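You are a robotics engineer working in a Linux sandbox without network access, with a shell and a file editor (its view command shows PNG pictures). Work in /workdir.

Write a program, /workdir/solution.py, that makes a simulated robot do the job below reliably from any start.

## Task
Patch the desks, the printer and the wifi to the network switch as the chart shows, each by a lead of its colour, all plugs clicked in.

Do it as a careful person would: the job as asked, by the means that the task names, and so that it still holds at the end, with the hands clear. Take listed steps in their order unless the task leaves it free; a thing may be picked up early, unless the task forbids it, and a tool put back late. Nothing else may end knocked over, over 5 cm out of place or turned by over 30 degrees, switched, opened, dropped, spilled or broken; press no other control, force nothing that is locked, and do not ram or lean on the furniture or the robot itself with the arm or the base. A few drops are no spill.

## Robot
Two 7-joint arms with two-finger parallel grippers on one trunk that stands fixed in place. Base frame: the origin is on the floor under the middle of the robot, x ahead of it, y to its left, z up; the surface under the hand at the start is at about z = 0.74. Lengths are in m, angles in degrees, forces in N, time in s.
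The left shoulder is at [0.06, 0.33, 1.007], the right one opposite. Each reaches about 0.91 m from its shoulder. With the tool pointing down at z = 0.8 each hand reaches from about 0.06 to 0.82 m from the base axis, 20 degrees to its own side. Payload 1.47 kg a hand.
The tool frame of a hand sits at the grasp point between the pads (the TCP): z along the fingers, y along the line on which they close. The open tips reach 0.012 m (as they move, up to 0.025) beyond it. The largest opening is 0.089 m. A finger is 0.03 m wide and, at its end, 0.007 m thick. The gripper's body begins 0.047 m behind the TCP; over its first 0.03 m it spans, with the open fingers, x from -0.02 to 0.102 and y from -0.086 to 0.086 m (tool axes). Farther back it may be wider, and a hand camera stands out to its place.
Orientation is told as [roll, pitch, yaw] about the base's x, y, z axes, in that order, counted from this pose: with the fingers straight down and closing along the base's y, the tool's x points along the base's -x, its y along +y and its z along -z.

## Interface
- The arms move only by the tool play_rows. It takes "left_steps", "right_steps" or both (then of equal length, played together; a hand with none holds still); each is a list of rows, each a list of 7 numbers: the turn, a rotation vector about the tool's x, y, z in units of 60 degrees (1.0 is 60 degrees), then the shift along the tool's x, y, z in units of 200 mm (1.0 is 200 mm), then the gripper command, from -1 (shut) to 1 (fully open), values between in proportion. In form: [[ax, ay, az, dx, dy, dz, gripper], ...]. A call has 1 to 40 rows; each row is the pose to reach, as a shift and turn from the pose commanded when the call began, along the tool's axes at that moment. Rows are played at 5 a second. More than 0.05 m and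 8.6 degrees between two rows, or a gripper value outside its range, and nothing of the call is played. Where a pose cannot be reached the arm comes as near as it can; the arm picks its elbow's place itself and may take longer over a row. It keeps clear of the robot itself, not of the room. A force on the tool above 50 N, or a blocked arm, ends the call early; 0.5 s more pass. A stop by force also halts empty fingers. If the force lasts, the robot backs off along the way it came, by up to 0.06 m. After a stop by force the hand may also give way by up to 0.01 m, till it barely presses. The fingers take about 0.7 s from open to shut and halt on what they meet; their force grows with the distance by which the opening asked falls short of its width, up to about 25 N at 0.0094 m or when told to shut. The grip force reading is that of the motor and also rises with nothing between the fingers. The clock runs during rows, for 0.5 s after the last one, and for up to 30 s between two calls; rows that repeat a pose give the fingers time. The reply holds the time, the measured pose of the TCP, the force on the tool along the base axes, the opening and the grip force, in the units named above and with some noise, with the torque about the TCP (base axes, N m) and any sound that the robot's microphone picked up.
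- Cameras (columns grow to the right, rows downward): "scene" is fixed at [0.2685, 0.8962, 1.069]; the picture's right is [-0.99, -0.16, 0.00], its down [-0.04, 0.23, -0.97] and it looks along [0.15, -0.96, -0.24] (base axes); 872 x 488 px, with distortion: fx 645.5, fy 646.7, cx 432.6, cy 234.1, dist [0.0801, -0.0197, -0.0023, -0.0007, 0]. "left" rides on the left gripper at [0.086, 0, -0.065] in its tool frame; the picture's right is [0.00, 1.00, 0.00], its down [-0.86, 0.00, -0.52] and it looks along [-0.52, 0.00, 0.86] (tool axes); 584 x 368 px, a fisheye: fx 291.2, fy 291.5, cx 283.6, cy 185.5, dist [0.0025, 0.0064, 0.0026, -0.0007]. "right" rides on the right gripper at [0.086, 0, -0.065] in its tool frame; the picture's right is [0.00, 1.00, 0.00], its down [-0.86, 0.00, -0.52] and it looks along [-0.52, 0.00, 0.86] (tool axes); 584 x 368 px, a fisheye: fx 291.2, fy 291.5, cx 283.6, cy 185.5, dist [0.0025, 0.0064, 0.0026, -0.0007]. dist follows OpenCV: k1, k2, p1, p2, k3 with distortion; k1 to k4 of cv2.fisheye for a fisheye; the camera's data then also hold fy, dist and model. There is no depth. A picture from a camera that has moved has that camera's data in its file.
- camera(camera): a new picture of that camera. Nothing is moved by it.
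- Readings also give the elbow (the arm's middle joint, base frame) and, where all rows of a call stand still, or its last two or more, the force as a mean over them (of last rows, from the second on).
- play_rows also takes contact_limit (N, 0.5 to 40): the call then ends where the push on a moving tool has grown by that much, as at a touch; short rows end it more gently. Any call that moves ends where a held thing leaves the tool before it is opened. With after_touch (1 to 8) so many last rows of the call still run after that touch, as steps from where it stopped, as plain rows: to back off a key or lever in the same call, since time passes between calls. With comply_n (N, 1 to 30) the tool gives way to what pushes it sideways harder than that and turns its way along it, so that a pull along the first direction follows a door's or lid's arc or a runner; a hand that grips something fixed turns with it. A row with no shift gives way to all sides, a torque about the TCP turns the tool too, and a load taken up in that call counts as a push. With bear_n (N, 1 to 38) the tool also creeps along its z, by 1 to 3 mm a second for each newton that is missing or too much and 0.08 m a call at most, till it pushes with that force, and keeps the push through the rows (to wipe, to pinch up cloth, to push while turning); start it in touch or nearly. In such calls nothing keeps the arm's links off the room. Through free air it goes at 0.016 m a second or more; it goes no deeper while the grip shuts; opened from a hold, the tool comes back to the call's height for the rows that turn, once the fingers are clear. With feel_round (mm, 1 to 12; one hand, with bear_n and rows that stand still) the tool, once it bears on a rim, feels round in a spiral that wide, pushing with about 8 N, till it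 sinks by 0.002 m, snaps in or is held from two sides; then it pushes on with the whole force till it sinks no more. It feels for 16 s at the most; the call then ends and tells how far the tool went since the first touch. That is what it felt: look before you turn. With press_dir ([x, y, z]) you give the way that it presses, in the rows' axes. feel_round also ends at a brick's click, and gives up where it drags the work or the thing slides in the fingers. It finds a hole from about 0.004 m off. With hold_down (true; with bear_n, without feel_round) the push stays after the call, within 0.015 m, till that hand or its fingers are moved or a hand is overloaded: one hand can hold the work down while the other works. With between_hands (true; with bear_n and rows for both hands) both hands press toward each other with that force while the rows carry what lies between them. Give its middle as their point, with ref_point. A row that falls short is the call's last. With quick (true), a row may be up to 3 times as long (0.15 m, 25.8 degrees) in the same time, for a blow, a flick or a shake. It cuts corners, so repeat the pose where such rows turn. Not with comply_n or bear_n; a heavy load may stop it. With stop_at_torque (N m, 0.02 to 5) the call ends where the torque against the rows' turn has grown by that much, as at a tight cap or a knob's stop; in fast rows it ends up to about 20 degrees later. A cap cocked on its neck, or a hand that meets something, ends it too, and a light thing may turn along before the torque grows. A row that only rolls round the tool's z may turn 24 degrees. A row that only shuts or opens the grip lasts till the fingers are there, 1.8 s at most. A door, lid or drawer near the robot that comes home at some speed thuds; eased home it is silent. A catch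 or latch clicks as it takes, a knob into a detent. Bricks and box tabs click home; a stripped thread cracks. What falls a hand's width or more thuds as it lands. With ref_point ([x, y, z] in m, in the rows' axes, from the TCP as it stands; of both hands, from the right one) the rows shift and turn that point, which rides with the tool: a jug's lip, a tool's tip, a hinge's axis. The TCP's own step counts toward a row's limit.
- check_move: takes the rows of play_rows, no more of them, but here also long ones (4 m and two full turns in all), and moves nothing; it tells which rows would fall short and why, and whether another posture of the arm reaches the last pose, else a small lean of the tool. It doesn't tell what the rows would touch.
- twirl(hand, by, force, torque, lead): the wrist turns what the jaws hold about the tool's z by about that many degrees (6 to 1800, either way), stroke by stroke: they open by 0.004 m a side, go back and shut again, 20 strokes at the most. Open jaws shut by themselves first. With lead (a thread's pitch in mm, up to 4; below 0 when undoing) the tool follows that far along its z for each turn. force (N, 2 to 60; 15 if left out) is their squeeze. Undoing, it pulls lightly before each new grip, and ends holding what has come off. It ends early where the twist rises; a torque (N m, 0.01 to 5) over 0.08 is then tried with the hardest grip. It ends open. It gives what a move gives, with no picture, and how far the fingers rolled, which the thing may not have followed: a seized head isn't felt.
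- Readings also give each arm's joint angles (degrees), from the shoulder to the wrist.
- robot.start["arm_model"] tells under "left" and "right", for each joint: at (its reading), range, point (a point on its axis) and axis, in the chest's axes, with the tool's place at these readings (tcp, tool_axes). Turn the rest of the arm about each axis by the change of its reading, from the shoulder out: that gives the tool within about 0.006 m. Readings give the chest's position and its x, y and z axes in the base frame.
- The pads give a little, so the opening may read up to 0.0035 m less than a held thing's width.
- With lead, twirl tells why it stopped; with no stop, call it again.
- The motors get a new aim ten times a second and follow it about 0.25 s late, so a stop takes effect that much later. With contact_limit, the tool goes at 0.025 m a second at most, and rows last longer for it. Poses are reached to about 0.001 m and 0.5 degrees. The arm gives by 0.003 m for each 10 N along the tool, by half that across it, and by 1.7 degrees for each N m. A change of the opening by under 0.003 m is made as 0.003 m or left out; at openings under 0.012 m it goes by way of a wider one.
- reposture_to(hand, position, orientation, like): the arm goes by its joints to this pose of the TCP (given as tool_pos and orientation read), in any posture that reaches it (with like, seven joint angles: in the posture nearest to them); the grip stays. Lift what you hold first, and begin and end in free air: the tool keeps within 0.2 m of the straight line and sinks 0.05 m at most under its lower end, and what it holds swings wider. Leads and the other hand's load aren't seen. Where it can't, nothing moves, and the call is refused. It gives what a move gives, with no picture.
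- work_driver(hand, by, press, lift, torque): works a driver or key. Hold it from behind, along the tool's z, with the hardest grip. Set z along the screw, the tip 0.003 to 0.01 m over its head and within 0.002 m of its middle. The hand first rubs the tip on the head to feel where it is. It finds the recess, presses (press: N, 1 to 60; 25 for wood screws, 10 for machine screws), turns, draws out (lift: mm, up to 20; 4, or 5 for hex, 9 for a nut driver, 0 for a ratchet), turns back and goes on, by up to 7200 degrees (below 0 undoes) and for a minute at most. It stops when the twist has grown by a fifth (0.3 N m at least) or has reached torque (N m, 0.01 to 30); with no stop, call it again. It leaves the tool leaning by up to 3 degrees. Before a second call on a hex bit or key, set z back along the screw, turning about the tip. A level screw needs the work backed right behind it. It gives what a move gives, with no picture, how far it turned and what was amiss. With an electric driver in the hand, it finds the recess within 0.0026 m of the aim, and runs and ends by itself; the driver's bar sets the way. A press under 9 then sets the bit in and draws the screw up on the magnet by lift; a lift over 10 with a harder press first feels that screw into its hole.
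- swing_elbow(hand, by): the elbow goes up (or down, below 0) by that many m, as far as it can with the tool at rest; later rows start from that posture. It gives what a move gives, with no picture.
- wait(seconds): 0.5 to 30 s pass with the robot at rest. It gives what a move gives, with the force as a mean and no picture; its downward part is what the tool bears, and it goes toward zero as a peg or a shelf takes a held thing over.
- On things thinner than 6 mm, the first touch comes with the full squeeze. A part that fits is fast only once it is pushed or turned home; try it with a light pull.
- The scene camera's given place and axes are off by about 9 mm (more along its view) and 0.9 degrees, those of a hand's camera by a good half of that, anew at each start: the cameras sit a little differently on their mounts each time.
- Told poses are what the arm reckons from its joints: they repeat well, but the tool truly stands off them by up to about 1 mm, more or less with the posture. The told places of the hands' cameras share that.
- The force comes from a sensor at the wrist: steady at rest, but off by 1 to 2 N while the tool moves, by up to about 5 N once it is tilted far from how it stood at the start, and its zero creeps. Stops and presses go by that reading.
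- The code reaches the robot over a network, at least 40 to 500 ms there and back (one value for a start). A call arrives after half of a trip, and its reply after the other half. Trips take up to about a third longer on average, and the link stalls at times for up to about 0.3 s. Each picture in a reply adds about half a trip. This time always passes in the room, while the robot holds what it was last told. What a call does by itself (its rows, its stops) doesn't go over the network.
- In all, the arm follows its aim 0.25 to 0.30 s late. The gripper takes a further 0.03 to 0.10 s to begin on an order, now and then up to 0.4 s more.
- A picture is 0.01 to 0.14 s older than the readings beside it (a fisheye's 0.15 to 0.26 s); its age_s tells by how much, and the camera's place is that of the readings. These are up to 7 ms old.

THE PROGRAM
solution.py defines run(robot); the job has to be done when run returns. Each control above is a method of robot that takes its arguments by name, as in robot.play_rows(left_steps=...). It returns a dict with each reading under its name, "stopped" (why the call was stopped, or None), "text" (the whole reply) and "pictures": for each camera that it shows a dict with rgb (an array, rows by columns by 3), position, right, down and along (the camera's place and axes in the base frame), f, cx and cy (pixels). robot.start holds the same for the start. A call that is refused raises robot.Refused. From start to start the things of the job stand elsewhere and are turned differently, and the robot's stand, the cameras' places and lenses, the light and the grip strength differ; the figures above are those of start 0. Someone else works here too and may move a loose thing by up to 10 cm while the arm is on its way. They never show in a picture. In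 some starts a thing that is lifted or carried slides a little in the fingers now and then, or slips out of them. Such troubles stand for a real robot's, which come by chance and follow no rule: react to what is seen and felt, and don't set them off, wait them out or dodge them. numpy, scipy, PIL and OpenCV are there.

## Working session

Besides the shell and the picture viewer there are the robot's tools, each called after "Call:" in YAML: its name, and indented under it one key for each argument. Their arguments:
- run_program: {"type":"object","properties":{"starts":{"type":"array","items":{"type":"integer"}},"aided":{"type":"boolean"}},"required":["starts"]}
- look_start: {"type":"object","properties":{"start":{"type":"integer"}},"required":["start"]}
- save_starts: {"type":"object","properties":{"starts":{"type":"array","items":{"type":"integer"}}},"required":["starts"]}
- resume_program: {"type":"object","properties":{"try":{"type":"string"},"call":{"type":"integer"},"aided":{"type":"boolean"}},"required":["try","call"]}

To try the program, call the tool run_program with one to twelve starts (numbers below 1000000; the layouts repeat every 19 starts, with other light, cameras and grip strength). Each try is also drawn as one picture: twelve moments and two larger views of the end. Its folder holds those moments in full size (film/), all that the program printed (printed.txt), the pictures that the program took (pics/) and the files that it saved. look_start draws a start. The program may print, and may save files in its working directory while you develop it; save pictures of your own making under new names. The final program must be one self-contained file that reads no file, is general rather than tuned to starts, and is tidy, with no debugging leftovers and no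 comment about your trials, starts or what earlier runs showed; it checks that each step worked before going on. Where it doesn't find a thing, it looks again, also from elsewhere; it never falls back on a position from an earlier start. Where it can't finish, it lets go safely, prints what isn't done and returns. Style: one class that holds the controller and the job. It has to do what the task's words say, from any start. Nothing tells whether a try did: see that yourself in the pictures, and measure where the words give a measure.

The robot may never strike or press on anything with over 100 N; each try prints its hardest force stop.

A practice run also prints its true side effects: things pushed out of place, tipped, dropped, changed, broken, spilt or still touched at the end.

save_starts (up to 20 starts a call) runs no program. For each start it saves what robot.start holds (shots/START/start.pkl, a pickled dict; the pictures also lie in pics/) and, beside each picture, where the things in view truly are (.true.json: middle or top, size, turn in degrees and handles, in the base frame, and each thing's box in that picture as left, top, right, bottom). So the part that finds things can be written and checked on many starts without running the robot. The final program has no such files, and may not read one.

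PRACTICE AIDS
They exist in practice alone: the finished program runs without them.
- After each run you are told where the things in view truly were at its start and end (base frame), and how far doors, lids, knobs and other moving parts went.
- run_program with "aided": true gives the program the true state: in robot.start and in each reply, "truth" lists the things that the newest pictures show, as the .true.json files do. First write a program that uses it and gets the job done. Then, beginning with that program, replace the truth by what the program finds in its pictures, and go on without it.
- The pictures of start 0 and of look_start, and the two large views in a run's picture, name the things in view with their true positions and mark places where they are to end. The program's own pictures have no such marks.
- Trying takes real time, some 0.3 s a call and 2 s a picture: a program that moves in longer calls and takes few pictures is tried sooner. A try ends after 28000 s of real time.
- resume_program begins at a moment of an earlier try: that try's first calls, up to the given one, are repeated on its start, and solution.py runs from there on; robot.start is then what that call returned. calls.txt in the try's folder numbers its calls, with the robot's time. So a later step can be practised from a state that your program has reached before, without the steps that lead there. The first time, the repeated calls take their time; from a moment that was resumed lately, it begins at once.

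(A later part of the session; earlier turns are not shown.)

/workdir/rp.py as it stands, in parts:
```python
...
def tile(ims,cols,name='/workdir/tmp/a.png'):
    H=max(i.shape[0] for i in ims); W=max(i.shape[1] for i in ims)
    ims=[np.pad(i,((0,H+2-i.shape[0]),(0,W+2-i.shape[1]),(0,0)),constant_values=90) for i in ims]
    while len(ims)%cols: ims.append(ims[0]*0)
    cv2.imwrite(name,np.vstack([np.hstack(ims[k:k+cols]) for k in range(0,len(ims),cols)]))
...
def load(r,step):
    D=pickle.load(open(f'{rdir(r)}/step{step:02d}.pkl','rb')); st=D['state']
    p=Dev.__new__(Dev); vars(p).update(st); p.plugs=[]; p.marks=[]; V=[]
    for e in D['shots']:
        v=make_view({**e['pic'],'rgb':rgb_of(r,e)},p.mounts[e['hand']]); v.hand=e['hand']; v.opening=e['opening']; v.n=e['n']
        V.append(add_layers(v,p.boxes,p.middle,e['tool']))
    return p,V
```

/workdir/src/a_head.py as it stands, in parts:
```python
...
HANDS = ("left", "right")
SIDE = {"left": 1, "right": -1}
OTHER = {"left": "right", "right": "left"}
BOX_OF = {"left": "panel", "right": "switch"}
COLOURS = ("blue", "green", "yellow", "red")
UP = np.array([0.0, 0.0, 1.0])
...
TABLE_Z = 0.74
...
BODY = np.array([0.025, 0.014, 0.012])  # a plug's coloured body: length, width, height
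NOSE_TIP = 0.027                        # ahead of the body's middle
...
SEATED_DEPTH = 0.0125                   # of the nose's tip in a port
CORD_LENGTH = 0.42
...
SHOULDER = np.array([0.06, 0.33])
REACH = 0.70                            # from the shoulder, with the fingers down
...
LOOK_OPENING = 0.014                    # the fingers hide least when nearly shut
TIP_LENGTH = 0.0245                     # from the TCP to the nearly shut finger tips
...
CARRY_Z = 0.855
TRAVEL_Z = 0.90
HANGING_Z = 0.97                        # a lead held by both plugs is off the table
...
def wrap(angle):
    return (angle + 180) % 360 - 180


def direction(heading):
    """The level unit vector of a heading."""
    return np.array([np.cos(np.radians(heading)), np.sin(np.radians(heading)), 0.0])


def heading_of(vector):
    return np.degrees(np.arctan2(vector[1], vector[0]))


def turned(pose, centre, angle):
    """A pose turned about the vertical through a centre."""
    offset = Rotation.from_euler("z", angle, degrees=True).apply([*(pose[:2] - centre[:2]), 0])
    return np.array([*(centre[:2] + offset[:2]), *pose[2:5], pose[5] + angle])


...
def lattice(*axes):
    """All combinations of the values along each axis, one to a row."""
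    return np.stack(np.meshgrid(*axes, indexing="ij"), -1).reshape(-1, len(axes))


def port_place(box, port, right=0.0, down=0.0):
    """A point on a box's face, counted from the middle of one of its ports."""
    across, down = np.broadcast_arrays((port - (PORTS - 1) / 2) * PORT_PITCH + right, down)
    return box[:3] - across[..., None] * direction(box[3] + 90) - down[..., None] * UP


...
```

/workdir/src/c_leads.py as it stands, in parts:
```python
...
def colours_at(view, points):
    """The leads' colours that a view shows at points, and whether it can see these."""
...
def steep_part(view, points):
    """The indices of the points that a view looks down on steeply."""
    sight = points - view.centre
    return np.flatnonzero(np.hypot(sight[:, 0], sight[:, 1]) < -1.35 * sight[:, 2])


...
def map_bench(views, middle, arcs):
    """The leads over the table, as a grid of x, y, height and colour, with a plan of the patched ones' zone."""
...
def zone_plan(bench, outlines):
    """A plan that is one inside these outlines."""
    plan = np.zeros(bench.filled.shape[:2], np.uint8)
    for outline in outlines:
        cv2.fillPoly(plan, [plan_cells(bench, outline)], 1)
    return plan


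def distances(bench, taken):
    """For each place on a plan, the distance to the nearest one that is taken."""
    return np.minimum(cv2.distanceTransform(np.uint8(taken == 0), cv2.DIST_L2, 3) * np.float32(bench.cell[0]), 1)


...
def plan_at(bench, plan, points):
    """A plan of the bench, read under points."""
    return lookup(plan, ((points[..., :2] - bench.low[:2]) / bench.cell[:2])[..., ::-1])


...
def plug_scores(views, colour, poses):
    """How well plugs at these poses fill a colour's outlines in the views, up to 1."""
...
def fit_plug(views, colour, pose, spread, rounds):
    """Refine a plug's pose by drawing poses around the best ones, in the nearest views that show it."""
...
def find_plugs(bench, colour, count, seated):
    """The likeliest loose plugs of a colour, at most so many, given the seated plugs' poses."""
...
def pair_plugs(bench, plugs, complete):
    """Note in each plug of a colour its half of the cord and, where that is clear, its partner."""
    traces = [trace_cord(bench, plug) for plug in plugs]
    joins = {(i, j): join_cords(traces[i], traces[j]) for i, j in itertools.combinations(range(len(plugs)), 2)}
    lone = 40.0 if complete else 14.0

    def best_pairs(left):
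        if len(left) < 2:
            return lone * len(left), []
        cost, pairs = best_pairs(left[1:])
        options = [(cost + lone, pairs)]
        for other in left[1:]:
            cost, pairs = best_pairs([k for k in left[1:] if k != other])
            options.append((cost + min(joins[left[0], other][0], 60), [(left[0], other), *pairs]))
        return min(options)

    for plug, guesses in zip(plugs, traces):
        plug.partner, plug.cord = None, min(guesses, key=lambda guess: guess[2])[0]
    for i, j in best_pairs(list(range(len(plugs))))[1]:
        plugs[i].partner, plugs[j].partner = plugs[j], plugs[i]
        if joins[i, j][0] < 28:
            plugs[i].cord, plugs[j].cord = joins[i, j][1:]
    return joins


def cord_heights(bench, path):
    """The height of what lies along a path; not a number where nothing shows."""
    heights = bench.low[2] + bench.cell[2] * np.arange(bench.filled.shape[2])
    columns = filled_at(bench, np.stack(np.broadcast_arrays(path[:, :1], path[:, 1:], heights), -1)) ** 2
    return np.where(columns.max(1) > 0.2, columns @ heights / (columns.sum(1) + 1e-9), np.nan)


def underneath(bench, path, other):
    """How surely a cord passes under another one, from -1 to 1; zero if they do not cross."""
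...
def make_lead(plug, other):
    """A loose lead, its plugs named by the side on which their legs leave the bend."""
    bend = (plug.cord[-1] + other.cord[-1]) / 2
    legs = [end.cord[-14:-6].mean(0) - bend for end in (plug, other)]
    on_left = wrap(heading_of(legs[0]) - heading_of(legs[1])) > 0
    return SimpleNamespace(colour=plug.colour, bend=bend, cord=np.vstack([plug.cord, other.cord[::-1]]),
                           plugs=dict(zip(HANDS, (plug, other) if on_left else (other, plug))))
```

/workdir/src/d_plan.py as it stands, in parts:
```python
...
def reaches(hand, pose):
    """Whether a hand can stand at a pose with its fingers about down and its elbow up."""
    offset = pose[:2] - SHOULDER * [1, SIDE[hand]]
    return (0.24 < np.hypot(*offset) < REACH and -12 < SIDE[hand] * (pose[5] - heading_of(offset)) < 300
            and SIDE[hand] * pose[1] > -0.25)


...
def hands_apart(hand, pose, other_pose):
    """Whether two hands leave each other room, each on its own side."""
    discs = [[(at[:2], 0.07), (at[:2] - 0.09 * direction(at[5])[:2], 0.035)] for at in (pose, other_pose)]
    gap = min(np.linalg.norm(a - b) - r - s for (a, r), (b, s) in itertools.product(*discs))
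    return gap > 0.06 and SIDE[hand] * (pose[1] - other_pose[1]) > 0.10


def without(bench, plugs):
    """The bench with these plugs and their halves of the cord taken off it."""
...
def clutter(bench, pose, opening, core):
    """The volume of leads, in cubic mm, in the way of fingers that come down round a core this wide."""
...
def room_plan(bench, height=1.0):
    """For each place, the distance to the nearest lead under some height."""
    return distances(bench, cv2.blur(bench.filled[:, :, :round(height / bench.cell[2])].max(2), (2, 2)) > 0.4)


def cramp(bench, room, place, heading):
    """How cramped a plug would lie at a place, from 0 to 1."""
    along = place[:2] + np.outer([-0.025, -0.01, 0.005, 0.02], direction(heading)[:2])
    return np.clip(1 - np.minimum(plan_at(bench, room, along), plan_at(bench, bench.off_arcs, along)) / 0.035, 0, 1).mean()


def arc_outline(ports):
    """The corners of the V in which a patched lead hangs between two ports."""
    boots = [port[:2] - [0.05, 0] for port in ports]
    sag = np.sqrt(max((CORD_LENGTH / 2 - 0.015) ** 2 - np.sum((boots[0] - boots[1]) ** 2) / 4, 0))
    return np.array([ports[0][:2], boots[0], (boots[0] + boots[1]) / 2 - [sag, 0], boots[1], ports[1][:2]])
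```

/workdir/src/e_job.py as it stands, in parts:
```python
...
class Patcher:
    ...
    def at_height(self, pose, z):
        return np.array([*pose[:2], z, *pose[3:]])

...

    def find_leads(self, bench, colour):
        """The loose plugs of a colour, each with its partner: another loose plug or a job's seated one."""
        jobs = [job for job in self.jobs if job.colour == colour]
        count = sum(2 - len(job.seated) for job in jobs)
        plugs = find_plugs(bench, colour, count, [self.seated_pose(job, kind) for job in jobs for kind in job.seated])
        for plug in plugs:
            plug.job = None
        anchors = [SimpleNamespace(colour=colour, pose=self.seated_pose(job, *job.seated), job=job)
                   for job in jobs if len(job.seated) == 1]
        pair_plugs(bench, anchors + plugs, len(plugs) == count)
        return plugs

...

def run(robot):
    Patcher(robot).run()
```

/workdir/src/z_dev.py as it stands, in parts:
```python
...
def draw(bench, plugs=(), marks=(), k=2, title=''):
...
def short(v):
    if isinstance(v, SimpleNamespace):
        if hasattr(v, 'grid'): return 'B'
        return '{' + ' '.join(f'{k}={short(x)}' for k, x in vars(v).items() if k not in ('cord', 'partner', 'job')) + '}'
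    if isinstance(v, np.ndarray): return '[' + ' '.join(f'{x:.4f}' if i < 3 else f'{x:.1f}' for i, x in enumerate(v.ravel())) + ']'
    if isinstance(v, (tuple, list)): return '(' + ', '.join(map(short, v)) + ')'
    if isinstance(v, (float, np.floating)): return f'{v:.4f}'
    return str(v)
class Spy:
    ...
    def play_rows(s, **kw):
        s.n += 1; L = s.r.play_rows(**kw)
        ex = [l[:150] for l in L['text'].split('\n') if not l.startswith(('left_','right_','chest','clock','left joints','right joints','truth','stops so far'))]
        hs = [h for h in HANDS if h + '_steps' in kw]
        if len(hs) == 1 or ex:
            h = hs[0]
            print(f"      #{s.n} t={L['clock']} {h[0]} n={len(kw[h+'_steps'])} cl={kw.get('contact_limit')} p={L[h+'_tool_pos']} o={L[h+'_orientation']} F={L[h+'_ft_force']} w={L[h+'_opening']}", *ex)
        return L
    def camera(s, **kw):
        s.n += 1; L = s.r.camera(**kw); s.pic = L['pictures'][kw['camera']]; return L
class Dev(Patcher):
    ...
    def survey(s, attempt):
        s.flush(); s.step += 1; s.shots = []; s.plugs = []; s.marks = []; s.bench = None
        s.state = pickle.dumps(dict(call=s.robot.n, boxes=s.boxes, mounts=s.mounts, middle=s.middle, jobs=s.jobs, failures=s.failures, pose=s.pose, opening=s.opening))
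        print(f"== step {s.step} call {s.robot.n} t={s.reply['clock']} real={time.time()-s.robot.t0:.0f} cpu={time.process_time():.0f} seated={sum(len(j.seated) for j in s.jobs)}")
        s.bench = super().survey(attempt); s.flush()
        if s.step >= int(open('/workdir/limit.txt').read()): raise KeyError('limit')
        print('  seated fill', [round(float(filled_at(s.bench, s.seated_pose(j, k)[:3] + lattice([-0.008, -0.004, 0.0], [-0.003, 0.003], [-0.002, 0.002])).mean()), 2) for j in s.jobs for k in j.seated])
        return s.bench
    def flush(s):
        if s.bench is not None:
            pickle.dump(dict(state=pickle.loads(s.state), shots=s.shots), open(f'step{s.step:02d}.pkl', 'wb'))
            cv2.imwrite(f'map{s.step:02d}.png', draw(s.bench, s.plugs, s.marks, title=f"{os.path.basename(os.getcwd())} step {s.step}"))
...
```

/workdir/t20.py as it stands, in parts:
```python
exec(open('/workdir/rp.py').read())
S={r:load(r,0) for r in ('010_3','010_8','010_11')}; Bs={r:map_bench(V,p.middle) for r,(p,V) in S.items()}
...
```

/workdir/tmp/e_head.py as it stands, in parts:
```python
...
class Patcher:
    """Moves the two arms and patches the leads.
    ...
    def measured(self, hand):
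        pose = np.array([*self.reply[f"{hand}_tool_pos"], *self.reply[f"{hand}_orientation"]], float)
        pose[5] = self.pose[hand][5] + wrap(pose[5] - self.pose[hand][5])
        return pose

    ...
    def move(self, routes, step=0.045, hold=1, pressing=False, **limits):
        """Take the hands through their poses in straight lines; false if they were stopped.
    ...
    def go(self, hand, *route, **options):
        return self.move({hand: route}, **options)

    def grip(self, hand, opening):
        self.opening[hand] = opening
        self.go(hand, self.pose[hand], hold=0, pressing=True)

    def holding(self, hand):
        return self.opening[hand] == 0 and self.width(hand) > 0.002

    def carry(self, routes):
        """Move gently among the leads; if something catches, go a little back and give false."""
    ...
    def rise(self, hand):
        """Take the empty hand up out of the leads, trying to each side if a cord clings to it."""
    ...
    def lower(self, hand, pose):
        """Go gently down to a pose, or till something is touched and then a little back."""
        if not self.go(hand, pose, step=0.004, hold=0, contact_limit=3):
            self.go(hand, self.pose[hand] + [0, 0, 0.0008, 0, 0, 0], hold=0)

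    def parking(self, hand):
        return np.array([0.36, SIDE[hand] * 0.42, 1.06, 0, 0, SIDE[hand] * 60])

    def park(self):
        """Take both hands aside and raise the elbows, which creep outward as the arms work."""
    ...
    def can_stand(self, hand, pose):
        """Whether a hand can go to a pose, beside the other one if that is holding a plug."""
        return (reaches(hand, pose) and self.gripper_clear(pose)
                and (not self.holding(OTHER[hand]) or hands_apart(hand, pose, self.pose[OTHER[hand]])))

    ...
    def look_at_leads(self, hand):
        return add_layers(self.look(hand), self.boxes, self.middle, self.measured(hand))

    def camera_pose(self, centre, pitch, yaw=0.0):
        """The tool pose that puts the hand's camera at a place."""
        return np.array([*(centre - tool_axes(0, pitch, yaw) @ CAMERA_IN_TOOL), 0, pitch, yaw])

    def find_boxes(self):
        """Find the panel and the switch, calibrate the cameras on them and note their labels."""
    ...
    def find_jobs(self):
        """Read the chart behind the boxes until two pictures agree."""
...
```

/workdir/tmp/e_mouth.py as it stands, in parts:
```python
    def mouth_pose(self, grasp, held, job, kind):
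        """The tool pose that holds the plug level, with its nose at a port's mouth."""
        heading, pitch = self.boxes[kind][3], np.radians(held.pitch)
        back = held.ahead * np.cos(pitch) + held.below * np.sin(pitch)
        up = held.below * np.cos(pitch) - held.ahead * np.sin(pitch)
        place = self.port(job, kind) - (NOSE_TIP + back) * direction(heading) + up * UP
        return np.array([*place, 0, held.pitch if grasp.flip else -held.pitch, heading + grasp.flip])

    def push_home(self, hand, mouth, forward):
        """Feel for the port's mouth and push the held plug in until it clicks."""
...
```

```bash
cd /workdir && cat > tmp/e_a.py <<'E'
    def map_from(self, views):
        arcs = [self.arc(job) for job in self.jobs if len(job.seated) == 2]
        return map_bench(views, self.middle, arcs)

    def survey(self, attempt):
        """Map the leads from ten places over the bench, which shift from one attempt to the next."""
        shift = 0.02 * min(attempt, 1) * direction(135 * attempt) - [0.01, 0.01, 0] * np.sign([attempt] * 3)
        self.opening = dict.fromkeys(HANDS, LOOK_OPENING)
        self.park()
        views = []
        for x, y, pitch in ((-0.07, 0.35, 13), (-0.20, 0.25, -6), (-0.13, 0.13, 20), (-0.34, 0.13, 6), (-0.29, 0.31, 10)):
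            poses = {}
            for hand in HANDS:
                centre = self.middle + (shift + [x, y, 0.29]) * [1, SIDE[hand], 1]
                centre[0] = min(centre[0], REACH - 0.08)
                bearing = SIDE[hand] * heading_of(centre[:2] + [0.08, 0] - SHOULDER * [1, SIDE[hand]])
                poses[hand] = [self.camera_pose(centre, pitch, SIDE[hand] * max(bearing + 5, 0))]
            self.move(poses, hold=2)
            views += [self.look_at_leads(hand) for hand in HANDS]
        return self.map_from(views)

    def look_round(self, hand, pose):
        """Map the surroundings of a grasp with one hand's camera."""
        poses = [self.camera_pose(np.array([*(pose[:2] + 0.085 * direction(pose[5] + side)[:2]), TABLE_Z + 0.23]), 0, pose[5])
                 - [*(0.04 * direction(pose[5])), 0, 0, 0] for side in (0, 60, 120, 180, -120, -60)]
        poses = [at_height(pose, TRAVEL_Z), *filter(functools.partial(self.can_stand, hand), poses)]
        views = []
        for k in np.unique(np.linspace(0, len(poses) - 1, 4).round().astype(int)):
            self.go(hand, poses[k], hold=2)
            views.append(self.look_at_leads(hand))
        return self.map_from(views)

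    def port(self, job, kind):
        return port_place(self.boxes[kind], job.ports[kind])

    def arc(self, job):
        return arc_outline([self.port(job, kind) for kind in self.boxes])

    def seated_pose(self, job, kind):
        heading = self.boxes[kind][3]
        return np.array([*(self.port(job, kind) - (NOSE_TIP - SEATED_DEPTH) * direction(heading)), 0, 0, heading])

    def seated_poses(self, colour):
        return [self.seated_pose(job, kind) for job in self.jobs if job.colour == colour for kind in job.seated]

    def check_seated(self, bench):
        """Reopen the ports that are seen to have lost their plugs."""
        for job in self.jobs:
            for kind in list(job.seated):
                body = self.seated_pose(job, kind)[:3] + lattice([-0.008, -0.004, 0.0], [-0.003, 0.003], [0.0])
                sights = [colours_at(view, body) for view in bench.views if len(steep_part(view, body))]
                shown = [colours.sum(-1).mean() for colours, seen in sights if seen.all()]
                if len(shown) >= 2 and np.median(shown) < 0.25:
                    job.seated.remove(kind)

    def find_leads(self, bench):
        """The leads that are still to be patched; one that is seated at one end has its job."""
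        leads = []
        for colour in range(len(COLOURS)):
            jobs = [job for job in self.jobs if job.colour == colour]
            count = sum(2 - len(job.seated) for job in jobs)
            if not count:
                continue
            plugs = find_plugs(bench, colour, count, self.seated_poses(colour))
            anchors = [SimpleNamespace(colour=colour, pose=self.seated_pose(job, *job.seated), job=job)
                       for job in jobs if len(job.seated) == 1]
            for plug, other in pair_plugs(bench, anchors + plugs, len(plugs) == count):
                lead = make_lead(plug, other)
                lead.job = getattr(plug, "job", None)
                if lead.job:
                    lead.plugs = {hand: other for hand in HANDS if BOX_OF[hand] not in lead.job.seated}
                if not hasattr(other, "job"):
                    leads.append(lead)
        return leads

    # ------------------------------------------------------------ planning

    def ill_luck(self, pose):
        return 0.6 * sum(np.linalg.norm(pose[:2] - place) < 0.012 for place in self.tried)

    def stances(self, hand, place, heading):
        """The half turns and poses with which a hand can close on a thing lying along a heading."""
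        for flip in (0, SIDE[hand] * 180):
            pose = np.array([*place, 0, 0, wrap(heading) + flip])
            if self.can_stand(hand, pose):
                yield flip, pose

    def plan_grasp(self, bench, hand, plug):
        """A hand's best grasp on a plug, or none if the fingers have no room."""
        grasps = []
        for (back, back_cost), (depth, depth_cost) in itertools.product(
                ((0.0085, 0), (0.0045, 0.15), (0.0125, 0.1)), ((0.004, 0), (0.0015, 0.3))):
            place = plug.pose[:3] - back * direction(plug.pose[5]) + (TIP_LENGTH - depth) * UP
            for (flip, pose), (opening, opening_cost) in itertools.product(
                    self.stances(hand, place, plug.pose[5]), ((0.028, 0), (0.023, 0.1), (0.019, 0.3))):
                risk = clutter(bench, pose, opening, BODY[1]) / 150 + self.ill_luck(pose)
                if risk < 1:
                    grasps.append(SimpleNamespace(
                        hand=hand, plug=plug, flip=flip, pose=pose, opening=opening, back=back, depth=depth,
                        cost=risk + back_cost + depth_cost + opening_cost + 0.4 * bool(flip)))
        return min(grasps, key=lambda grasp: grasp.cost, default=None)

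    def plan_pickup(self, bench, lead):
        """A grasp on each loose plug, and the swing that takes the first hand out of the second one's way."""
        if lead.job:
            grasp = self.plan_grasp(bench, *next(iter(lead.plugs.items())))
            return grasp and SimpleNamespace(grasps=[grasp], swing=[], cost=grasp.cost)
        if min(plan_at(bench, bench.off_arcs, plug.pose) for plug in lead.plugs.values()) < 0.01:
            return None
        plans = []
        for hand, plug in lead.plugs.items():
            other = lead.plugs[OTHER[hand]]
            first = self.plan_grasp(bench, hand, plug)
            second = first and self.plan_grasp(without(bench, [plug]), OTHER[hand], other)
            if not second:
                continue
            lifted = at_height(first.pose, CARRY_Z) + [*(0.025 * direction(heading_of(lead.bend - first.pose[:2]))), 0, 0, 0]
            swing = []
            for angle in range(0, 111, 10):
                swing.append(turned(lifted, lead.bend, SIDE[hand] * angle))
                if not self.can_stand(hand, swing[-1]):
                    break
                if hands_apart(hand, swing[-1] - [0, SIDE[hand] * 0.025, 0, 0, 0, 0], second.pose):
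                    cost = first.cost + second.cost + angle / 200 + underneath(bench, plug.cord[:-8], other.cord[:-8])
                    plans.append(SimpleNamespace(grasps=[first, second], swing=swing[:-1:3] + swing[-1:], cost=cost))
                    break
        return min(plans, key=lambda plan: plan.cost, default=None)

    def cord_holds(self, bench, plug, indices):
        """The grasps on a plug's cord at these of its points, away from the patched leads."""
        heights = cord_heights(bench, plug.cord)
        for k in indices:
            if np.isnan(heights[k]) or plan_at(bench, bench.off_arcs, plug.cord[k]) < 0.025:
                continue
            heading = heading_of(plug.cord[k - 2] - plug.cord[k + 2])
            bend = abs(wrap(heading_of(plug.cord[k - 3] - plug.cord[k]) - heading_of(plug.cord[k] - plug.cord[k + 3])))
            for hand, aside in itertools.product(HANDS, (0, 0.0025, -0.0025)):
                place = [*plug.cord[k], max(heights[k] - 0.005, TABLE_Z - 0.001) + TIP_LENGTH] + aside * direction(heading + 90)
                for flip, pose in self.stances(hand, place, heading):
                    cost = (clutter(bench, pose, 0.014, 0.008) / 150 + self.ill_luck(pose) + bend / 60 + 40 * abs(aside)
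                            + 0.3 * bool(flip) - 0.5 * SIDE[hand] * pose[1])
                    yield SimpleNamespace(hand=hand, plug=plug, pose=pose, opening=0.014, index=k, cost=cost)

    def resting_cost(self, bench, room, hand, place, heading):
        """How ill it suits a hand to pick a plug up from a place."""
        x, y = place[:2] - self.middle[:2]
        if not (-0.315 < x < -0.07 and abs(y) < 0.385):
            return np.inf
        costs = [0.4 * bool(flip) for flip in (0, SIDE[hand] * 180)
                 if reaches(hand, np.array([*(place[:2] + [0.025, 0]), 0, 0, 0, wrap(heading) + flip - SIDE[hand] * 10]))]
        return 3 * cramp(bench, room, place, heading) + min(costs, default=1.2)

    def first_possible(self, options):
        """The cheapest of the costs, holds and routes that the hand can follow."""
        for cost, hold, route in sorted(options, key=lambda option: option[0]):
            end = at_height(route[-1], TABLE_Z + TIP_LENGTH)
            if cost < np.inf and all(self.can_stand(hold.hand, pose) for pose in [*route, end]):
                return SimpleNamespace(hold=hold, route=route, cost=cost)
        return None

    def plan_shift(self, bench, lead):
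        """How to carry one of a lead's plugs, by its cord, to a spot from which the right hand for it can take it."""
        options = []
        for taker, plug in lead.plugs.items():
            other, rest = lead.plugs[OTHER[taker]], without(bench, [plug])
            holds = sorted(self.cord_holds(bench, plug, range(3, 12, 2)), key=lambda hold: hold.cost + 0.04 * hold.index)
            if not holds or plan_at(bench, bench.off_arcs, plug.pose) < 0.01:
                continue
            holds = [next(hold for hold in holds if hold.hand == hand) for hand in {hold.hand for hold in holds}]
            room, unready = room_plan(rest), self.plan_grasp(rest, OTHER[taker], other) is None
            for spot in self.middle[:2] + lattice(np.arange(-0.30, -0.07, 0.02), np.arange(-0.36, 0.37, 0.02)):
                gap = spot - other.pose[:2]
                width = np.linalg.norm(gap)
                if not 0.05 < width < 0.38:
                    continue
                depth = np.sqrt((CORD_LENGTH / 2 + 0.01) ** 2 - width ** 2 / 4)
                bend = spot - gap / 2 + depth * direction(heading_of(gap) + SIDE[taker] * 90)[:2]
                heading = heading_of(spot - bend)
                cost = (self.resting_cost(bench, room, taker, spot, heading) + 1.5 * unready
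                        + 3 * np.linalg.norm(bend - lead.bend) + np.linalg.norm(spot - plug.pose[:2])
                        + 15 * max(width - 0.31, 0) + 20 * max(self.middle[0] - 0.37 - bend[0], 0)
                        + max(abs(wrap(heading_of(gap) - SIDE[taker] * 90)) - 45, 0) / 30)
                for hold in holds:
                    end = turned(hold.pose, plug.pose, wrap(heading - plug.pose[5])) + [*(spot - plug.pose[:2]), 0, 0, 0, 0]
                    options.append((cost + hold.cost + 0.04 * hold.index, hold, [at_height(pose, CARRY_Z) for pose in (hold.pose, end)]))
        return self.first_possible(options)

    def plan_draw(self, bench, lead):
        """How to draw a lead by its bend till the plugs trail in the clear, and swing it round to lie on the table."""
        rest = without(bench, lead.plugs.values())
        room, floor = room_plan(rest), room_plan(rest, 0.012)
        holds = [hold for plug in lead.plugs.values() for hold in self.cord_holds(bench, plug, range(len(plug.cord) - 5, 12, -2))]
        holds.sort(key=lambda hold: hold.cost - 0.06 * hold.index)
        holds = {(hold.hand, hold.pose[5] // 90, id(hold.plug)): hold for hold in holds[::-1]}.values()
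        options = []
        for hold, turn in itertools.product(holds, range(-60, 61, 20)):
            places = np.array([lead.plugs[hand].pose[:2] for hand in HANDS])
            lags = [0.03 * (lead.plugs[hand] is not hold.plug) for hand in HANDS]
            spans = np.linalg.norm(places - hold.pose[:2], axis=1) + lags - 0.005
            facing, swept = heading_of(places.mean(0) - hold.pose[:2]), 0
            lifted = at_height(hold.pose, hold.pose[2] + 0.015)
            for length in np.arange(0.02, 0.35, 0.02):
                far = hold.pose[:2] - length * direction(facing + turn)[:2]
                places = far + (places - far) * np.minimum(spans / np.linalg.norm(places - far, axis=1), 1)[:, None]
                swept += np.sum(plan_at(bench, floor, places) < 0.008)
                if plan_at(bench, bench.off_arcs, places).min() < 0.04:
                    continue
                heading = heading_of(places.mean(0) - far)
                drawn = np.array([*far, TABLE_Z + 0.07, 0, 0, hold.pose[5] + wrap(heading - facing)])
                for swing in range(-90, 91, 15):
                    route = [lifted, *(turned(drawn, places.mean(0), part * swing) for part in (0, 0.33, 0.67, 1))]
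                    x, y = route[-1][:2] - self.middle[:2]
                    if x > -0.36 and abs(y) < 0.38:
                        cost = (sum(self.resting_cost(bench, room, hand, place, heading + swing) for hand, place in zip(HANDS, places))
                                + hold.cost - 0.06 * (hold.index - 30) + 0.15 * swept + 2 * length + abs(turn) / 100 + abs(swing) / 200
                                + max(abs(wrap(heading + swing)) - 50, 0) / 30)
                        options.append((cost, hold, route))
        return self.first_possible(options)

    def job_for(self, lead):
        """A lead's own job, or else the widest open one of its colour, whose cord will cover least."""
        jobs = [job for job in self.jobs if job.colour == lead.colour and not job.seated]
        return lead.job or max(jobs, key=lambda job: np.ptp(self.arc(job)[:, 1]), default=None)

    def rank(self, bench, leads):
        """Order the leads: first the one in hand, then those that patched cords will cover, the top ones first."""
        off_zone = distances(bench, zone_plan(bench, [self.arc(job) for job in self.jobs]))
        for lead in leads:
            lead.pickup = self.plan_pickup(bench, lead)
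            places = np.array([plug.pose[:2] for plug in lead.plugs.values()])
            exposed = plan_at(bench, off_zone, places).min() < 0.02
            in_hand = self.in_hand is not None and np.linalg.norm(lead.cord - self.in_hand, axis=1).min() < 0.025
            lead.cost = ((lead.pickup.cost if lead.pickup else 2) - 10 * bool(lead.job) - 4 * in_hand
                         - exposed * (3 + 5 * (np.ptp(self.arc(self.job_for(lead))[:, 1]) - 0.25))
                         + 1.5 * sum(max(underneath(bench, lead.cord, other.cord), 0) for other in leads if other is not lead)
                         + 0.7 * sum(np.linalg.norm(lead.cord - place, axis=1).min() < 0.012 for place in self.tried))
        return sorted(leads, key=lambda lead: lead.cost)

    # ------------------------------------------------------------ handling

    def approach(self, hand, pose, opening):
        """Bring a hand over a pose while the other one, if empty, keeps aside."""
        self.opening[hand] = opening
        above = at_height(pose, max(pose[2] + 0.07, TABLE_Z + 0.105))
        routes = {other: [self.parking(other)] for other in HANDS if not self.holding(other)}
        routes[hand] = [at_height(pose, TRAVEL_Z), above]
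        self.move(routes, hold=2)
        miss = self.pose[hand] - above
        return np.linalg.norm(miss[:3]) < 0.006 and np.linalg.norm(miss[3:]) < 3

    def take(self, hand, pose):
        """Come down round a thing and shut the fingers; give the width held, or zero if stopped too high."""
        self.lower(hand, pose)
        if self.pose[hand][2] > pose[2] + 0.0055:
            return 0.0
        self.grip(hand, 0.0)
        return self.width(hand)

    def let_go(self, hand, opening):
        self.grip(hand, opening)
        self.rise(hand)

    def put_down(self, hand):
        """Lower what a hand holds where it is, and let go."""
        if self.holding(hand):
            self.lower(hand, at_height(self.pose[hand], TABLE_Z + TIP_LENGTH + 0.002))
        self.in_hand = self.pose[hand][:2]
        self.let_go(hand, self.width(hand) + 0.01)

    def pick(self, bench, grasp):
        """Check from above that a plug is still there, and grip it; note its place in the hand."""
        hand, plug = grasp.hand, grasp.plug
        if not self.approach(hand, grasp.pose, grasp.opening):
            return False
        view = self.look_at_leads(hand)
        found = fit_plug([view, *bench.views], plug.colour, plug.pose, 0.6, 5).pose
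        if plug_scores([view], plug.colour, found[None])[0] < 0.3:
            return False
        if found[2] < TABLE_Z + 0.0075:
            found[2], found[4] = TABLE_Z + BODY[2] / 2, 0.0
        turn = wrap(found[5] - plug.pose[5])
        pose = np.array([*(found[:3] - grasp.back * direction(found[5]) + (TIP_LENGTH - grasp.depth) * UP), 0, 0, grasp.pose[5] + turn])
        self.go(hand, at_height(pose, self.pose[hand][2] - 0.015), hold=0)
        if not 0.011 < self.take(hand, pose) < 0.0165:
            self.let_go(hand, grasp.opening)
            return False
        offset = self.measured(hand)[:3] - found[:3]
        grasp.ahead, grasp.below, grasp.pitch = -offset @ direction(found[5]), offset[2], found[4]
        if self.width(hand) < 0.0134:       # the plug lies on its side: tip it over
            lifted = at_height(self.pose[hand], CARRY_Z)
            self.carry({hand: [lifted, lifted + [0, 0, 0, -50 * SIDE[hand], 0, 0]]})
            self.put_down(hand)
        return self.holding(hand)

    def pick_partner(self, grasp, others):
        """Find the second plug of a lead again, which the first one may have dragged along, and grip it."""
        hand, colour = grasp.hand, grasp.plug.colour
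        bench = self.look_round(hand, grasp.pose)
        plugs = [plug for plug in find_plugs(bench, colour, 3, self.seated_poses(colour))
                 if all(np.linalg.norm(plug.pose[:2] - other[:2]) > 0.008 for other in others)]
        plug = min(plugs, key=lambda plug: np.linalg.norm(plug.pose[:2] - grasp.plug.pose[:2]), default=None)
        if plug is None or np.linalg.norm(plug.pose[:2] - grasp.plug.pose[:2]) > 0.09:
            return None
        grasp = self.plan_grasp(bench, hand, plug)
        return grasp if grasp and self.pick(bench, grasp) else None

    def pick_up(self, bench, plan, others):
        """Take each loose plug of a lead in its hand; give the grasps, or none after laying it back."""
        first = plan.grasps[0]
        if not self.pick(bench, first):
            return []
        if not plan.swing:
            return [first]
        if self.carry({first.hand: plan.swing}) and self.holding(first.hand):
            second = self.pick_partner(plan.grasps[1], others)
            if second and self.holding(first.hand):
                return [first, second]
        if self.holding(OTHER[first.hand]):
            self.put_down(OTHER[first.hand])
        self.go(OTHER[first.hand], self.parking(OTHER[first.hand]))
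        if self.holding(first.hand):
            self.carry({first.hand: [*plan.swing[-2::-1], at_height(first.pose, CARRY_Z)]})
        self.put_down(first.hand)
        return []

E
cat > tmp/e_b.py <<'E'
    def present(self, grasps, job):
        """Lift the held lead over the others and bring its plugs before their ports."""
        mouths = {grasp.hand: self.mouth_pose(grasp, job) for grasp in grasps}
        height = HANGING_Z if len(grasps) == 2 else CARRY_Z + 0.02
        if not self.carry({hand: [at_height(self.pose[hand], CARRY_Z + 0.02)] for hand in mouths}):
            return False
        if len(grasps) == 2 and not (self.carry({hand: [at_height(self.pose[hand], height)] for hand in mouths}) and self.move(
                {hand: [at_height(mouth - [0.16, 0, 0, 0, 0, 0], height)] for hand, mouth in mouths.items()}, step=0.025)):
            return False
        return self.carry({hand: [at_height(mouth - [0.024, 0, 0, 0, 0, 0], CARRY_Z)] for hand, mouth in mouths.items()})

    def insert(self, grasp, job):
        """Seat a plug that is held before its port, and let go of it."""
        hand, mouth = grasp.hand, self.mouth_pose(grasp, job)
        forward = np.append(direction(self.boxes[BOX_OF[hand]][3]), np.zeros(3))
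        ready = mouth - 0.009 * forward
        if not self.carry({hand: [at_height(ready, ready[2] + 0.02)]}):
            return False
        self.lower(hand, ready)
        if self.pose[hand][2] > ready[2] + 0.004 or not self.push_home(hand, mouth, forward):
            self.carry({hand: [at_height(ready - 0.005 * forward, CARRY_Z)]})
            return False
        job.seated.add(BOX_OF[hand])
        self.go(hand, self.measured(hand), hold=0, pressing=True)
        self.let_go(hand, 0.021)
        return True

    def lay_aside(self, grasps, job):
        """Lay what the hands still hold of a lead on the front of the table."""
        routes = {}
        for grasp in grasps:
            hand, side = grasp.hand, SIDE[grasp.hand]
            if self.holding(hand):
                y = self.middle[1] if job.seated else self.middle[1] / 2 + side * 0.14
                routes[hand] = [np.array([self.middle[0] - 0.265, y, CARRY_Z, 0, 0, side * 60 + grasp.flip])]
            else:
                self.let_go(hand, 0.021)
                self.go(hand, at_height(self.pose[hand], HANGING_Z), self.parking(hand))
        if len(routes) == 1 and not job.seated:     # the loose end is lifted out and comes down first
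            (hand, (end,)), = routes.items()
            routes[hand] = [at_height(self.pose[hand], HANGING_Z + 0.1),
                            at_height(end, TABLE_Z + CORD_LENGTH) - [0, SIDE[hand] * 0.28, 0, 0, 0, 0], end]
        if routes and not self.carry(routes):
            self.carry({hand: route[-1:] for hand, route in routes.items()})
        for hand in routes:
            self.put_down(hand)

    def patch_lead(self, bench, lead, leads):
        """Take a lead up by its plugs and seat them."""
        job = self.job_for(lead)
        others = [plug.pose for other in leads if other is not lead for plug in other.plugs.values()]
        grasps = self.pick_up(bench, lead.pickup, others)
        if grasps and self.present(grasps, job):
            for grasp in grasps:
                if not (all(self.holding(g.hand) or BOX_OF[g.hand] in job.seated for g in grasps) and self.insert(grasp, job)):
                    break
        if len(job.seated) == 2:
            self.in_hand = None
        else:
            self.tried.append(lead.pickup.grasps[0].pose[:2])
            self.lay_aside(grasps, job)

    def drag(self, plan):
        """Take a lead by its cord along a route, and lay it down."""
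        hand, pose = plan.hold.hand, plan.hold.pose
        self.tried.append(pose[:2])
        if self.approach(hand, pose, plan.hold.opening):
            if 0.002 < self.take(hand, pose) < 0.007:
                self.carry({hand: plan.route})
                self.put_down(hand)
            else:
                self.let_go(hand, plan.hold.opening)

    def unplug(self, job):
        """Take out the one seated plug of a lead whose other plug cannot be got at."""
        hand = next(hand for hand in HANDS if BOX_OF[hand] in job.seated)
        pose = self.seated_pose(job, BOX_OF[hand]) + [-0.0085, 0, TIP_LENGTH - 0.004, 0, 0, 0]
        if self.approach(hand, pose, 0.021) and self.take(hand, pose) > 0.011:
            self.go(hand, pose - [0.035, 0, 0, 0, 0, 0], step=0.004)
            if self.holding(hand):
                job.seated.clear()
        self.lay_aside([SimpleNamespace(hand=hand, flip=0)], job)

    # ------------------------------------------------------------ the job

    def advance(self, bench):
        """Patch a lead, or bring one to where that can be done; false if there is no way."""
        leads = [lead for lead in self.find_leads(bench) if self.job_for(lead)]
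        for lead in self.rank(bench, leads):
            if lead.pickup:
                self.patch_lead(bench, lead, leads)
            elif lead.job:
                self.unplug(lead.job)
            else:
                covered = min(plan_at(bench, bench.off_arcs, plug.pose) for plug in lead.plugs.values()) < 0.01
                plan = None if covered else self.plan_shift(bench, lead)
                if plan is None or plan.cost > 5:
                    plan = min(filter(None, (plan, self.plan_draw(bench, lead))), key=lambda plan: plan.cost, default=None)
                if plan is None:
                    continue
                self.drag(plan)
            return True
        return False

    def patch(self):
        """Work through the chart, surveying the bench before each move and after the last."""
        fruitless = 0
        for _ in range(8 * len(self.jobs)):
            bench = self.survey(fruitless)
            self.check_seated(bench)
            if all(len(job.seated) == 2 for job in self.jobs) or fruitless > 5:
                break
            fruitless = 0 if self.advance(bench) else fruitless + 1

    def run(self):
        if not self.find_boxes():
            print("Not done: the panel and the switch were not found.")
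        elif not self.find_jobs():
            print("Not done: the chart could not be read.")
        else:
            self.patch()
        self.park()
        for job in self.jobs:
            if len(job.seated) < 2:
                print(f"Not done: the {COLOURS[job.colour]} lead from panel port {job.ports['panel'] + 1} "
                      f"to switch port {job.ports['switch'] + 1}.")


def run(robot):
    Patcher(robot).run()
E
python3 - <<'E'
m=open('/workdir/tmp/e_mouth.py').read()
m=m.replace("def mouth_pose(self, grasp, held, job, kind):","def mouth_pose(self, grasp, job):").replace("held.","grasp.").replace("        heading, pitch =","        kind = BOX_OF[grasp.hand]\n        heading, pitch =")
open('/workdir/src/e_job.py','w').write(open('/workdir/tmp/e_head.py').read()+open('/workdir/tmp/e_a.py').read()+m+open('/workdir/tmp/e_b.py').read())
s=open('/workdir/src/c_leads.py').read()
s=s.replace('''    """Note in each plug of a colour its half of the cord and, where that is clear, its partner."""''','''    """The pairs among a colour's plugs that share a cord; each plug gets its half of it."""''')
old=s[s.index("    for plug, guesses in zip(plugs, traces):"):s.index("def cord_heights")]
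s=s.replace(old,'''    pairs = best_pairs(list(range(len(plugs))))[1]
    for i, j in pairs:
        plugs[i].cord, plugs[j].cord = joins[i, j][1:]
        plugs[i].doubt = joins[i, j][0]
    return [(plugs[i], plugs[j]) for i, j in pairs]


''')
open('/workdir/src/c_leads.py','w').write(s)
s=open('/workdir/src/z_dev.py').read()
s=s.replace("if k not in ('cord', 'partner', 'job')","if k not in ('cord', 'job', 'plug', 'plugs', 'pickup')")
s=s.replace('''        if len(hs) == 1 or ex:
            h = hs[0]
            print(f"      #{s.n} t={L['clock']} {h[0]} n={len(kw[h+'_steps'])} cl={kw.get('contact_limit')} p={L[h+'_tool_pos']} o={L[h+'_orientation']} F={L[h+'_ft_force']} w={L[h+'_opening']}", *ex)
''','''        ex = [l for l in ex if not l.startswith('hardest')]
        for h in hs:
            print(f"      #{s.n} t={L['clock']} {h[0]} n={len(kw[h+'_steps'])} cl={kw.get('contact_limit')} p={L[h+'_tool_pos']} o={L[h+'_orientation']} F={L[h+'_ft_force']} w={L[h+'_opening']} J={[round(a) for a in L[h+'_joint angles']]} ez={L[h+'_elbow'][2]:.2f}", *(ex if h == hs[-1] else []))
''')
s=s.replace("    def camera(s, **kw):",'''    def reposture_to(s, **kw):
        s.n += 1
        try: L = s.r.reposture_to(**kw)
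        except s.Refused as e: print('      REFUSED', kw, e); raise
        h = kw['hand']; print(f"      #{s.n} t={L['clock']} reposture {h} J={[round(a) for a in L[h+'_joint angles']]} p={L[h+'_tool_pos']}", L['stopped']); return L
    def camera(s, **kw):''')
s=s.replace("failures=s.failures","tried=s.tried, in_hand=s.in_hand")
old=s[s.index("    def find_leads(s"):s.index("def run(robot)")]
s=s.replace(old,'''    def rank(s, bench, leads):
        r = super().rank(bench, leads); s.plugs = [p for l in leads for p in l.plugs.values()]
        for l in r: print(f"  lead {COLOURS[l.colour]} cost={l.cost:.2f} pickup={l.pickup and round(l.pickup.cost, 2)} job={bool(l.job)}", *[f"{h[0]}:{short(p.pose)}/{p.score:.2f}" + (f"/d{p.doubt:.0f}" if hasattr(p, 'doubt') else '') for h, p in l.plugs.items()])
        return r
    def patch_lead(s, bench, lead, leads):
        job = s.job_for(lead); print('  PATCH', COLOURS[lead.colour], job.ports, short(lead.pickup))
        s.marks += [[lead.pickup.grasps[0].pose, *lead.pickup.swing]] + [[p.pose, s.port(job, BOX_OF[h])] for h, p in lead.plugs.items()]; s.flush()
        return super().patch_lead(bench, lead, leads)
    def drag(s, plan):
        print('  DRAG', 'draw' if len(plan.route) > 2 else 'shift', COLOURS[plan.hold.plug.colour], short(plan)); s.marks.append(plan.route); s.flush(); return super().drag(plan)
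    def look_round(s, hand, pose):
        b = super().look_round(hand, pose); cv2.imwrite(f'mini{s.step:02d}.png', draw(b, title='mini')); return b
def _log(name, args=False):
    f = getattr(Dev, name)
    def g(s, *a, **k):
        if args: print(f'  > {name}', *map(short, a), short(a[1].plug) if name == 'pick' else '')
        r = f(s, *a, **k); print(f'  < {name}', short(r)); return r
    setattr(Dev, name, g)
for _n in ('pick', 'push_home', 'take', 'put_down', 'unplug', 'lay_aside'): _log(_n, True)
for _n in ('find_boxes', 'find_jobs', 'pick_partner', 'present', 'insert', 'advance'): _log(_n)
_pp = pair_plugs
def pair_plugs(bench, plugs, complete):
    j = _pp(bench, plugs, complete)
    if plugs and not complete: print('  pairs', COLOURS[plugs[0].colour], complete, len(j), [round(float(getattr(p, 'score', 9)), 2) for p in plugs])
    return j
''')
open('/workdir/src/z_dev.py','w').write(s)
s=open('/workdir/rp.py').read()
s=s.replace("vars(p).update(st); p.plugs=[]","p.tried=[]; p.in_hand=None; vars(p).update(st); p.opening=dict.fromkeys(HANDS,0.014); p.plugs=[]")
open('/workdir/rp.py','w').write(s)
E
cat > t21.py <<'E'
exec(open('/workdir/rp.py').read())
# t21.py cols run:step ... : plan offline
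ims=[]
for a in sys.argv[2:]:
    r,k=a.split(':'); p,V=load(r,int(k)); t=time.time(); print('###',a)
    p.flush=lambda:None
    B=p.map_from(V[:10])
    import types
    Patcher.patch_lead=lambda *a:None; Patcher.drag=lambda *a:None; p.unplug=lambda j:print('UNPLUG')
    p.advance(B); print('time',time.time()-t)
    ims.append(draw(B,p.plugs,p.marks,title=a))
tile(ims,int(sys.argv[1]))
E
python3 t21.py 2 011_0:0 011_3:0 011_5:0 011_0:8 011_3:4 011_11:6 2>&1 | cut -c1-250 | sed 's/ 0.0 -\?[0-9.]* / /g'
```

```text
### 011_0:0
  lead green cost=-3.76 pickup=-0.3799999952316284 job=False l:[0.4322 -0.0763 0.7484 -46.6]/0.69/d7 r:[0.4529 -0.0380 0.7459 -13.5]/0.67
  lead green cost=-1.38 pickup=None job=False l:[0.5211 0.1359 0.7457 -14.8]/0.64 r:[0.5115 0.0981 0.7459 -13.7]/0.66/d13
  lead blue cost=-0.64 pickup=1.25 job=False l:[0.4080 0.1073 0.7464 11.4]/0.74/d6 r:[0.4157 0.0675 0.7460 10.5]/0.70
  lead red cost=0.03 pickup=1.3600000143051147 job=False l:[0.5095 0.0445 0.7463 4.5]/0.74 r:[0.5131 0.0046 0.7464 4.5]/0.76/d15
  lead yellow cost=1.78 pickup=1.7799999713897705 job=False l:[0.4070 0.2160 0.7477 -66.4]/0.80 r:[0.4353 0.2330 0.7469 -44.9]/0.81/d2
  lead blue cost=2.00 pickup=None job=False l:[0.4280 -0.1622 0.7474 -18.3]/0.69 r:[0.4299 -0.1773 0.7473 -10.0]/0.69/d6
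  lead green cost=2.00 pickup=None job=False l:[0.5848 -0.3119 0.7459 -21.2]/0.72/d4 r:[0.5707 -0.3494 0.7458 -21.3]/0.71
  lead blue cost=3.50 pickup=None job=False l:[0.4598 0.3610 0.7459 -5.8]/0.69/d9 r:[0.4592 0.3442 0.7481 3.4]/0.69
  PATCH green {'panel': 4, 'switch': 6} {grasps=({hand=left flip=0 pose=[0.4264 -0.0701 0.7689 -46.6] opening=0.0280 back=0.0085 depth=0.0040 cost=0.0590}, {hand=right flip=0 pose=[0.4446 -0.0360 0.7664 -13.5] opening=0.0280 back=0.00
  < advance True
time 7.69271993637085
### 011_3:0
  lead green cost=-2.65 pickup=0.7300000190734863 job=False l:[0.5595 -0.0585 0.7466 -18.7]/0.66 r:[0.5565 -0.0966 0.7488 -20.0]/0.70/d12
  lead blue cost=-2.13 pickup=1.25 job=False l:[0.5814 0.1158 0.7469 6.0]/0.73/d7 r:[0.5855 0.0765 0.7468 9.8]/0.71
  lead blue cost=-1.23 pickup=2.1500000953674316 job=False l:[0.5839 -0.1411 0.7465 4.1]/0.76 r:[0.5868 -0.1812 0.7470 3.2]/0.78/d4
  lead green cost=0.12 pickup=None job=False l:[0.5822 0.1955 0.7465 -6.0]/0.70 r:[0.5785 0.1553 0.7458 -4.0]/0.71/d21
  lead red cost=0.68 pickup=None job=False l:[0.5544 0.0308 0.7465 1.4]/0.72 r:[0.5459 0.0098 0.7471 8.9]/0.74/d5
  lead blue cost=2.00 pickup=None job=False l:[0.4895 0.3810 0.7461 25.2]/0.76 r:[0.5063 0.3442 0.7470 24.9]/0.78/d6
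  lead green cost=2.00 pickup=None job=False l:[0.6546 -0.2218 0.7474 -30.0]/0.75/d8 r:[0.6353 -0.2544 0.7457 -28.9]/0.70
  lead yellow cost=2.00 pickup=None job=False l:[0.4602 0.3051 0.7476 43.1]/0.81 r:[0.4765 0.2842 0.7474 46.8]/0.83/d3
  PATCH green {'panel': 4, 'switch': 6} {grasps=({hand=right flip=0 pose=[0.5485 -0.0936 0.7693 -20.0] opening=0.0280 back=0.0085 depth=0.0040 cost=0.1616}, {hand=left flip=0 pose=[0.5515 -0.0557 0.7671 -18.7] opening=0.0280 back=0.00
  < advance True
time 7.914643049240112
### 011_5:0
  lead blue cost=-2.94 pickup=0.4300000071525574 job=False l:[0.5690 -0.0800 0.7475 1.2]/0.72/d10 r:[0.5705 -0.1191 0.7466 2.3]/0.72
  lead blue cost=-2.48 pickup=0.8899999856948853 job=False l:[0.5641 0.1616 0.7461 11.4]/0.74/d16 r:[0.5660 0.1233 0.7460 13.3]/0.72
  lead green cost=-1.37 pickup=None job=False l:[0.5659 0.2415 0.7461 -6.6]/0.73/d24 r:[0.5622 0.2017 0.7464 -4.8]/0.71
  lead green cost=-1.37 pickup=None job=False l:[0.5818 0.0049 0.7460 -5.1]/0.66 r:[0.5792 -0.0353 0.7462 -5.6]/0.68/d18
  lead yellow cost=-1.23 pickup=None job=False l:[0.5533 0.3178 0.7471 -13.9]/0.81 r:[0.5441 0.2790 0.7464 -13.7]/0.82/d3
  lead red cost=0.69 pickup=None job=False l:[0.5706 0.0689 0.7457 -7.2]/0.74/d11 r:[0.5725 0.0396 0.7459 -4.2]/0.73
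  lead blue cost=2.00 pickup=None job=False l:[0.5041 0.3974 0.7479 -34.2]/0.76 r:[0.4814 0.3649 0.7467 -35.6]/0.77/d2
  lead green cost=2.00 pickup=None job=False l:[0.6245 -0.1791 0.7466 2.6]/0.70 r:[0.6262 -0.2193 0.7464 2.6]/0.71/d9
  PATCH blue {'panel': 0, 'switch': 2} {grasps=({hand=left flip=0 pose=[0.5605 -0.0802 0.7680 1.2] opening=0.0280 back=0.0085 depth=0.0040 cost=0.0386}, {hand=right flip=0 pose=[0.5620 -0.1194 0.7671 2.3] opening=0.0280 back=0.0085 de
  < advance True
time 7.6120922565460205
### 011_0:8
  lead red cost=-0.82 pickup=None job=False l:[0.5099 0.0446 0.7462 4.6]/0.72 r:[0.5136 0.0048 0.7461 4.9]/0.75/d13
  lead green cost=-0.82 pickup=None job=False l:[0.5225 0.1343 0.7459 -22.4]/0.59 r:[0.5109 0.0998 0.7458 -25.3]/0.66/d15
  lead blue cost=2.00 pickup=None job=False l:[0.4391 -0.1579 0.7474 -14.9]/0.76 r:[0.4321 -0.1785 0.7474 -5.9]/0.78/d6
  lead green cost=2.00 pickup=None job=False l:[0.5845 -0.3120 0.7461 -21.2]/0.71/d5 r:[0.5708 -0.3493 0.7459 -20.6]/0.71
  lead yellow cost=2.21 pickup=2.2100000381469727 job=False l:[0.4069 0.2163 0.7485 -67.5]/0.81 r:[0.4354 0.2332 0.7474 -44.9]/0.82/d2
  lead blue cost=3.49 pickup=None job=False l:[0.4599 0.3610 0.7462 -5.9]/0.69/d9 r:[0.4593 0.3442 0.7483 3.3]/0.68
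  DRAG draw red {hold={hand=right pose=[0.3258 -0.0122 0.7635 -10.6] opening=0.0140 index=28 cost=0.0606} route=([0.3258 -0.0122 0.7785 -10.6], [0.1296 -0.0511 0.8100 -10.3], [0.1277 0.0178 0.8100 -30.1], [0.1501 0.085
  < advance True
time 8.41372299194336
### 011_3:4
  lead blue cost=-1.38 pickup=None job=False l:[0.5838 -0.1411 0.7466 4.5]/0.75 r:[0.5867 -0.1812 0.7470 3.8]/0.77/d4
  lead blue cost=-1.38 pickup=None job=False l:[0.5865 0.0871 0.7473 -5.5]/0.71/d12 r:[0.5866 0.0673 0.7483 6.0]/0.68
  lead green cost=-1.32 pickup=0.5600000023841858 job=False l:[0.5592 -0.0590 0.7463 -20.0]/0.65 r:[0.5561 -0.0965 0.7488 -20.5]/0.69/d13
  lead red cost=-0.82 pickup=None job=False l:[0.5544 0.0307 0.7471 -0.1]/0.63/d7 r:[0.5458 0.0100 0.7472 9.1]/0.62
  lead blue cost=2.00 pickup=None job=False l:[0.4894 0.3808 0.7466 25.0]/0.75 r:[0.5058 0.3454 0.7475 21.1]/0.76/d10
  lead yellow cost=2.00 pickup=None job=False l:[0.4692 0.3180 0.7468 24.0]/0.71 r:[0.4759 0.3034 0.7473 39.5]/0.72/d2
  lead green cost=2.77 pickup=None job=False l:[0.6549 -0.2220 0.7476 -30.1]/0.74/d8 r:[0.6355 -0.2547 0.7457 -28.4]/0.70
  DRAG shift blue {hold={hand=right pose=[0.5465 -0.1814 0.7650 6.8] opening=0.0140 index=3 cost=0.7934} route=([0.5465 -0.1814 0.8550 6.8], [0.5160 -0.2650 0.8550 -30.9]) cost=1.0513}
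  < advance True
time 7.328857183456421
### 011_11:6
  lead green cost=-2.96 pickup=0.41999998688697815 job=False l:[0.4396 0.1998 0.7461 -16.3]/0.73/d24 r:[0.4291 0.1612 0.7477 -14.5]/0.65
  lead red cost=-0.82 pickup=None job=False l:[0.5010 0.0878 0.7460 10.9]/0.73/d13 r:[0.5065 0.0490 0.7464 7.8]/0.72
  lead yellow cost=1.02 pickup=1.0199999809265137 job=False l:[0.3784 0.2761 0.7474 -34.1]/0.82/d2 r:[0.3549 0.2437 0.7480 -34.4]/0.80
  lead blue cost=2.00 pickup=None job=False l:[0.5757 0.3975 0.7460 -27.7]/0.75 r:[0.5580 0.3615 0.7462 -27.6]/0.77/d3
  lead blue cost=2.00 pickup=None job=False l:[0.5483 -0.2402 0.7459 -11.8]/0.72 r:[0.5408 -0.2796 0.7461 -10.9]/0.74/d7
  lead green cost=3.50 pickup=None job=False l:[0.4684 -0.2244 0.7461 -30.7]/0.70/d14 r:[0.4474 -0.2580 0.7464 -30.9]/0.64
  PATCH green {'panel': 4, 'switch': 6} {grasps=({hand=right flip=0 pose=[0.4209 0.1634 0.7682 -14.5] opening=0.0280 back=0.0085 depth=0.0040 cost=0.0644}, {hand=left flip=0 pose=[0.4314 0.2022 0.7666 -16.3] opening=0.0280 back=0.0085
  < advance True
time 6.755999803543091
```

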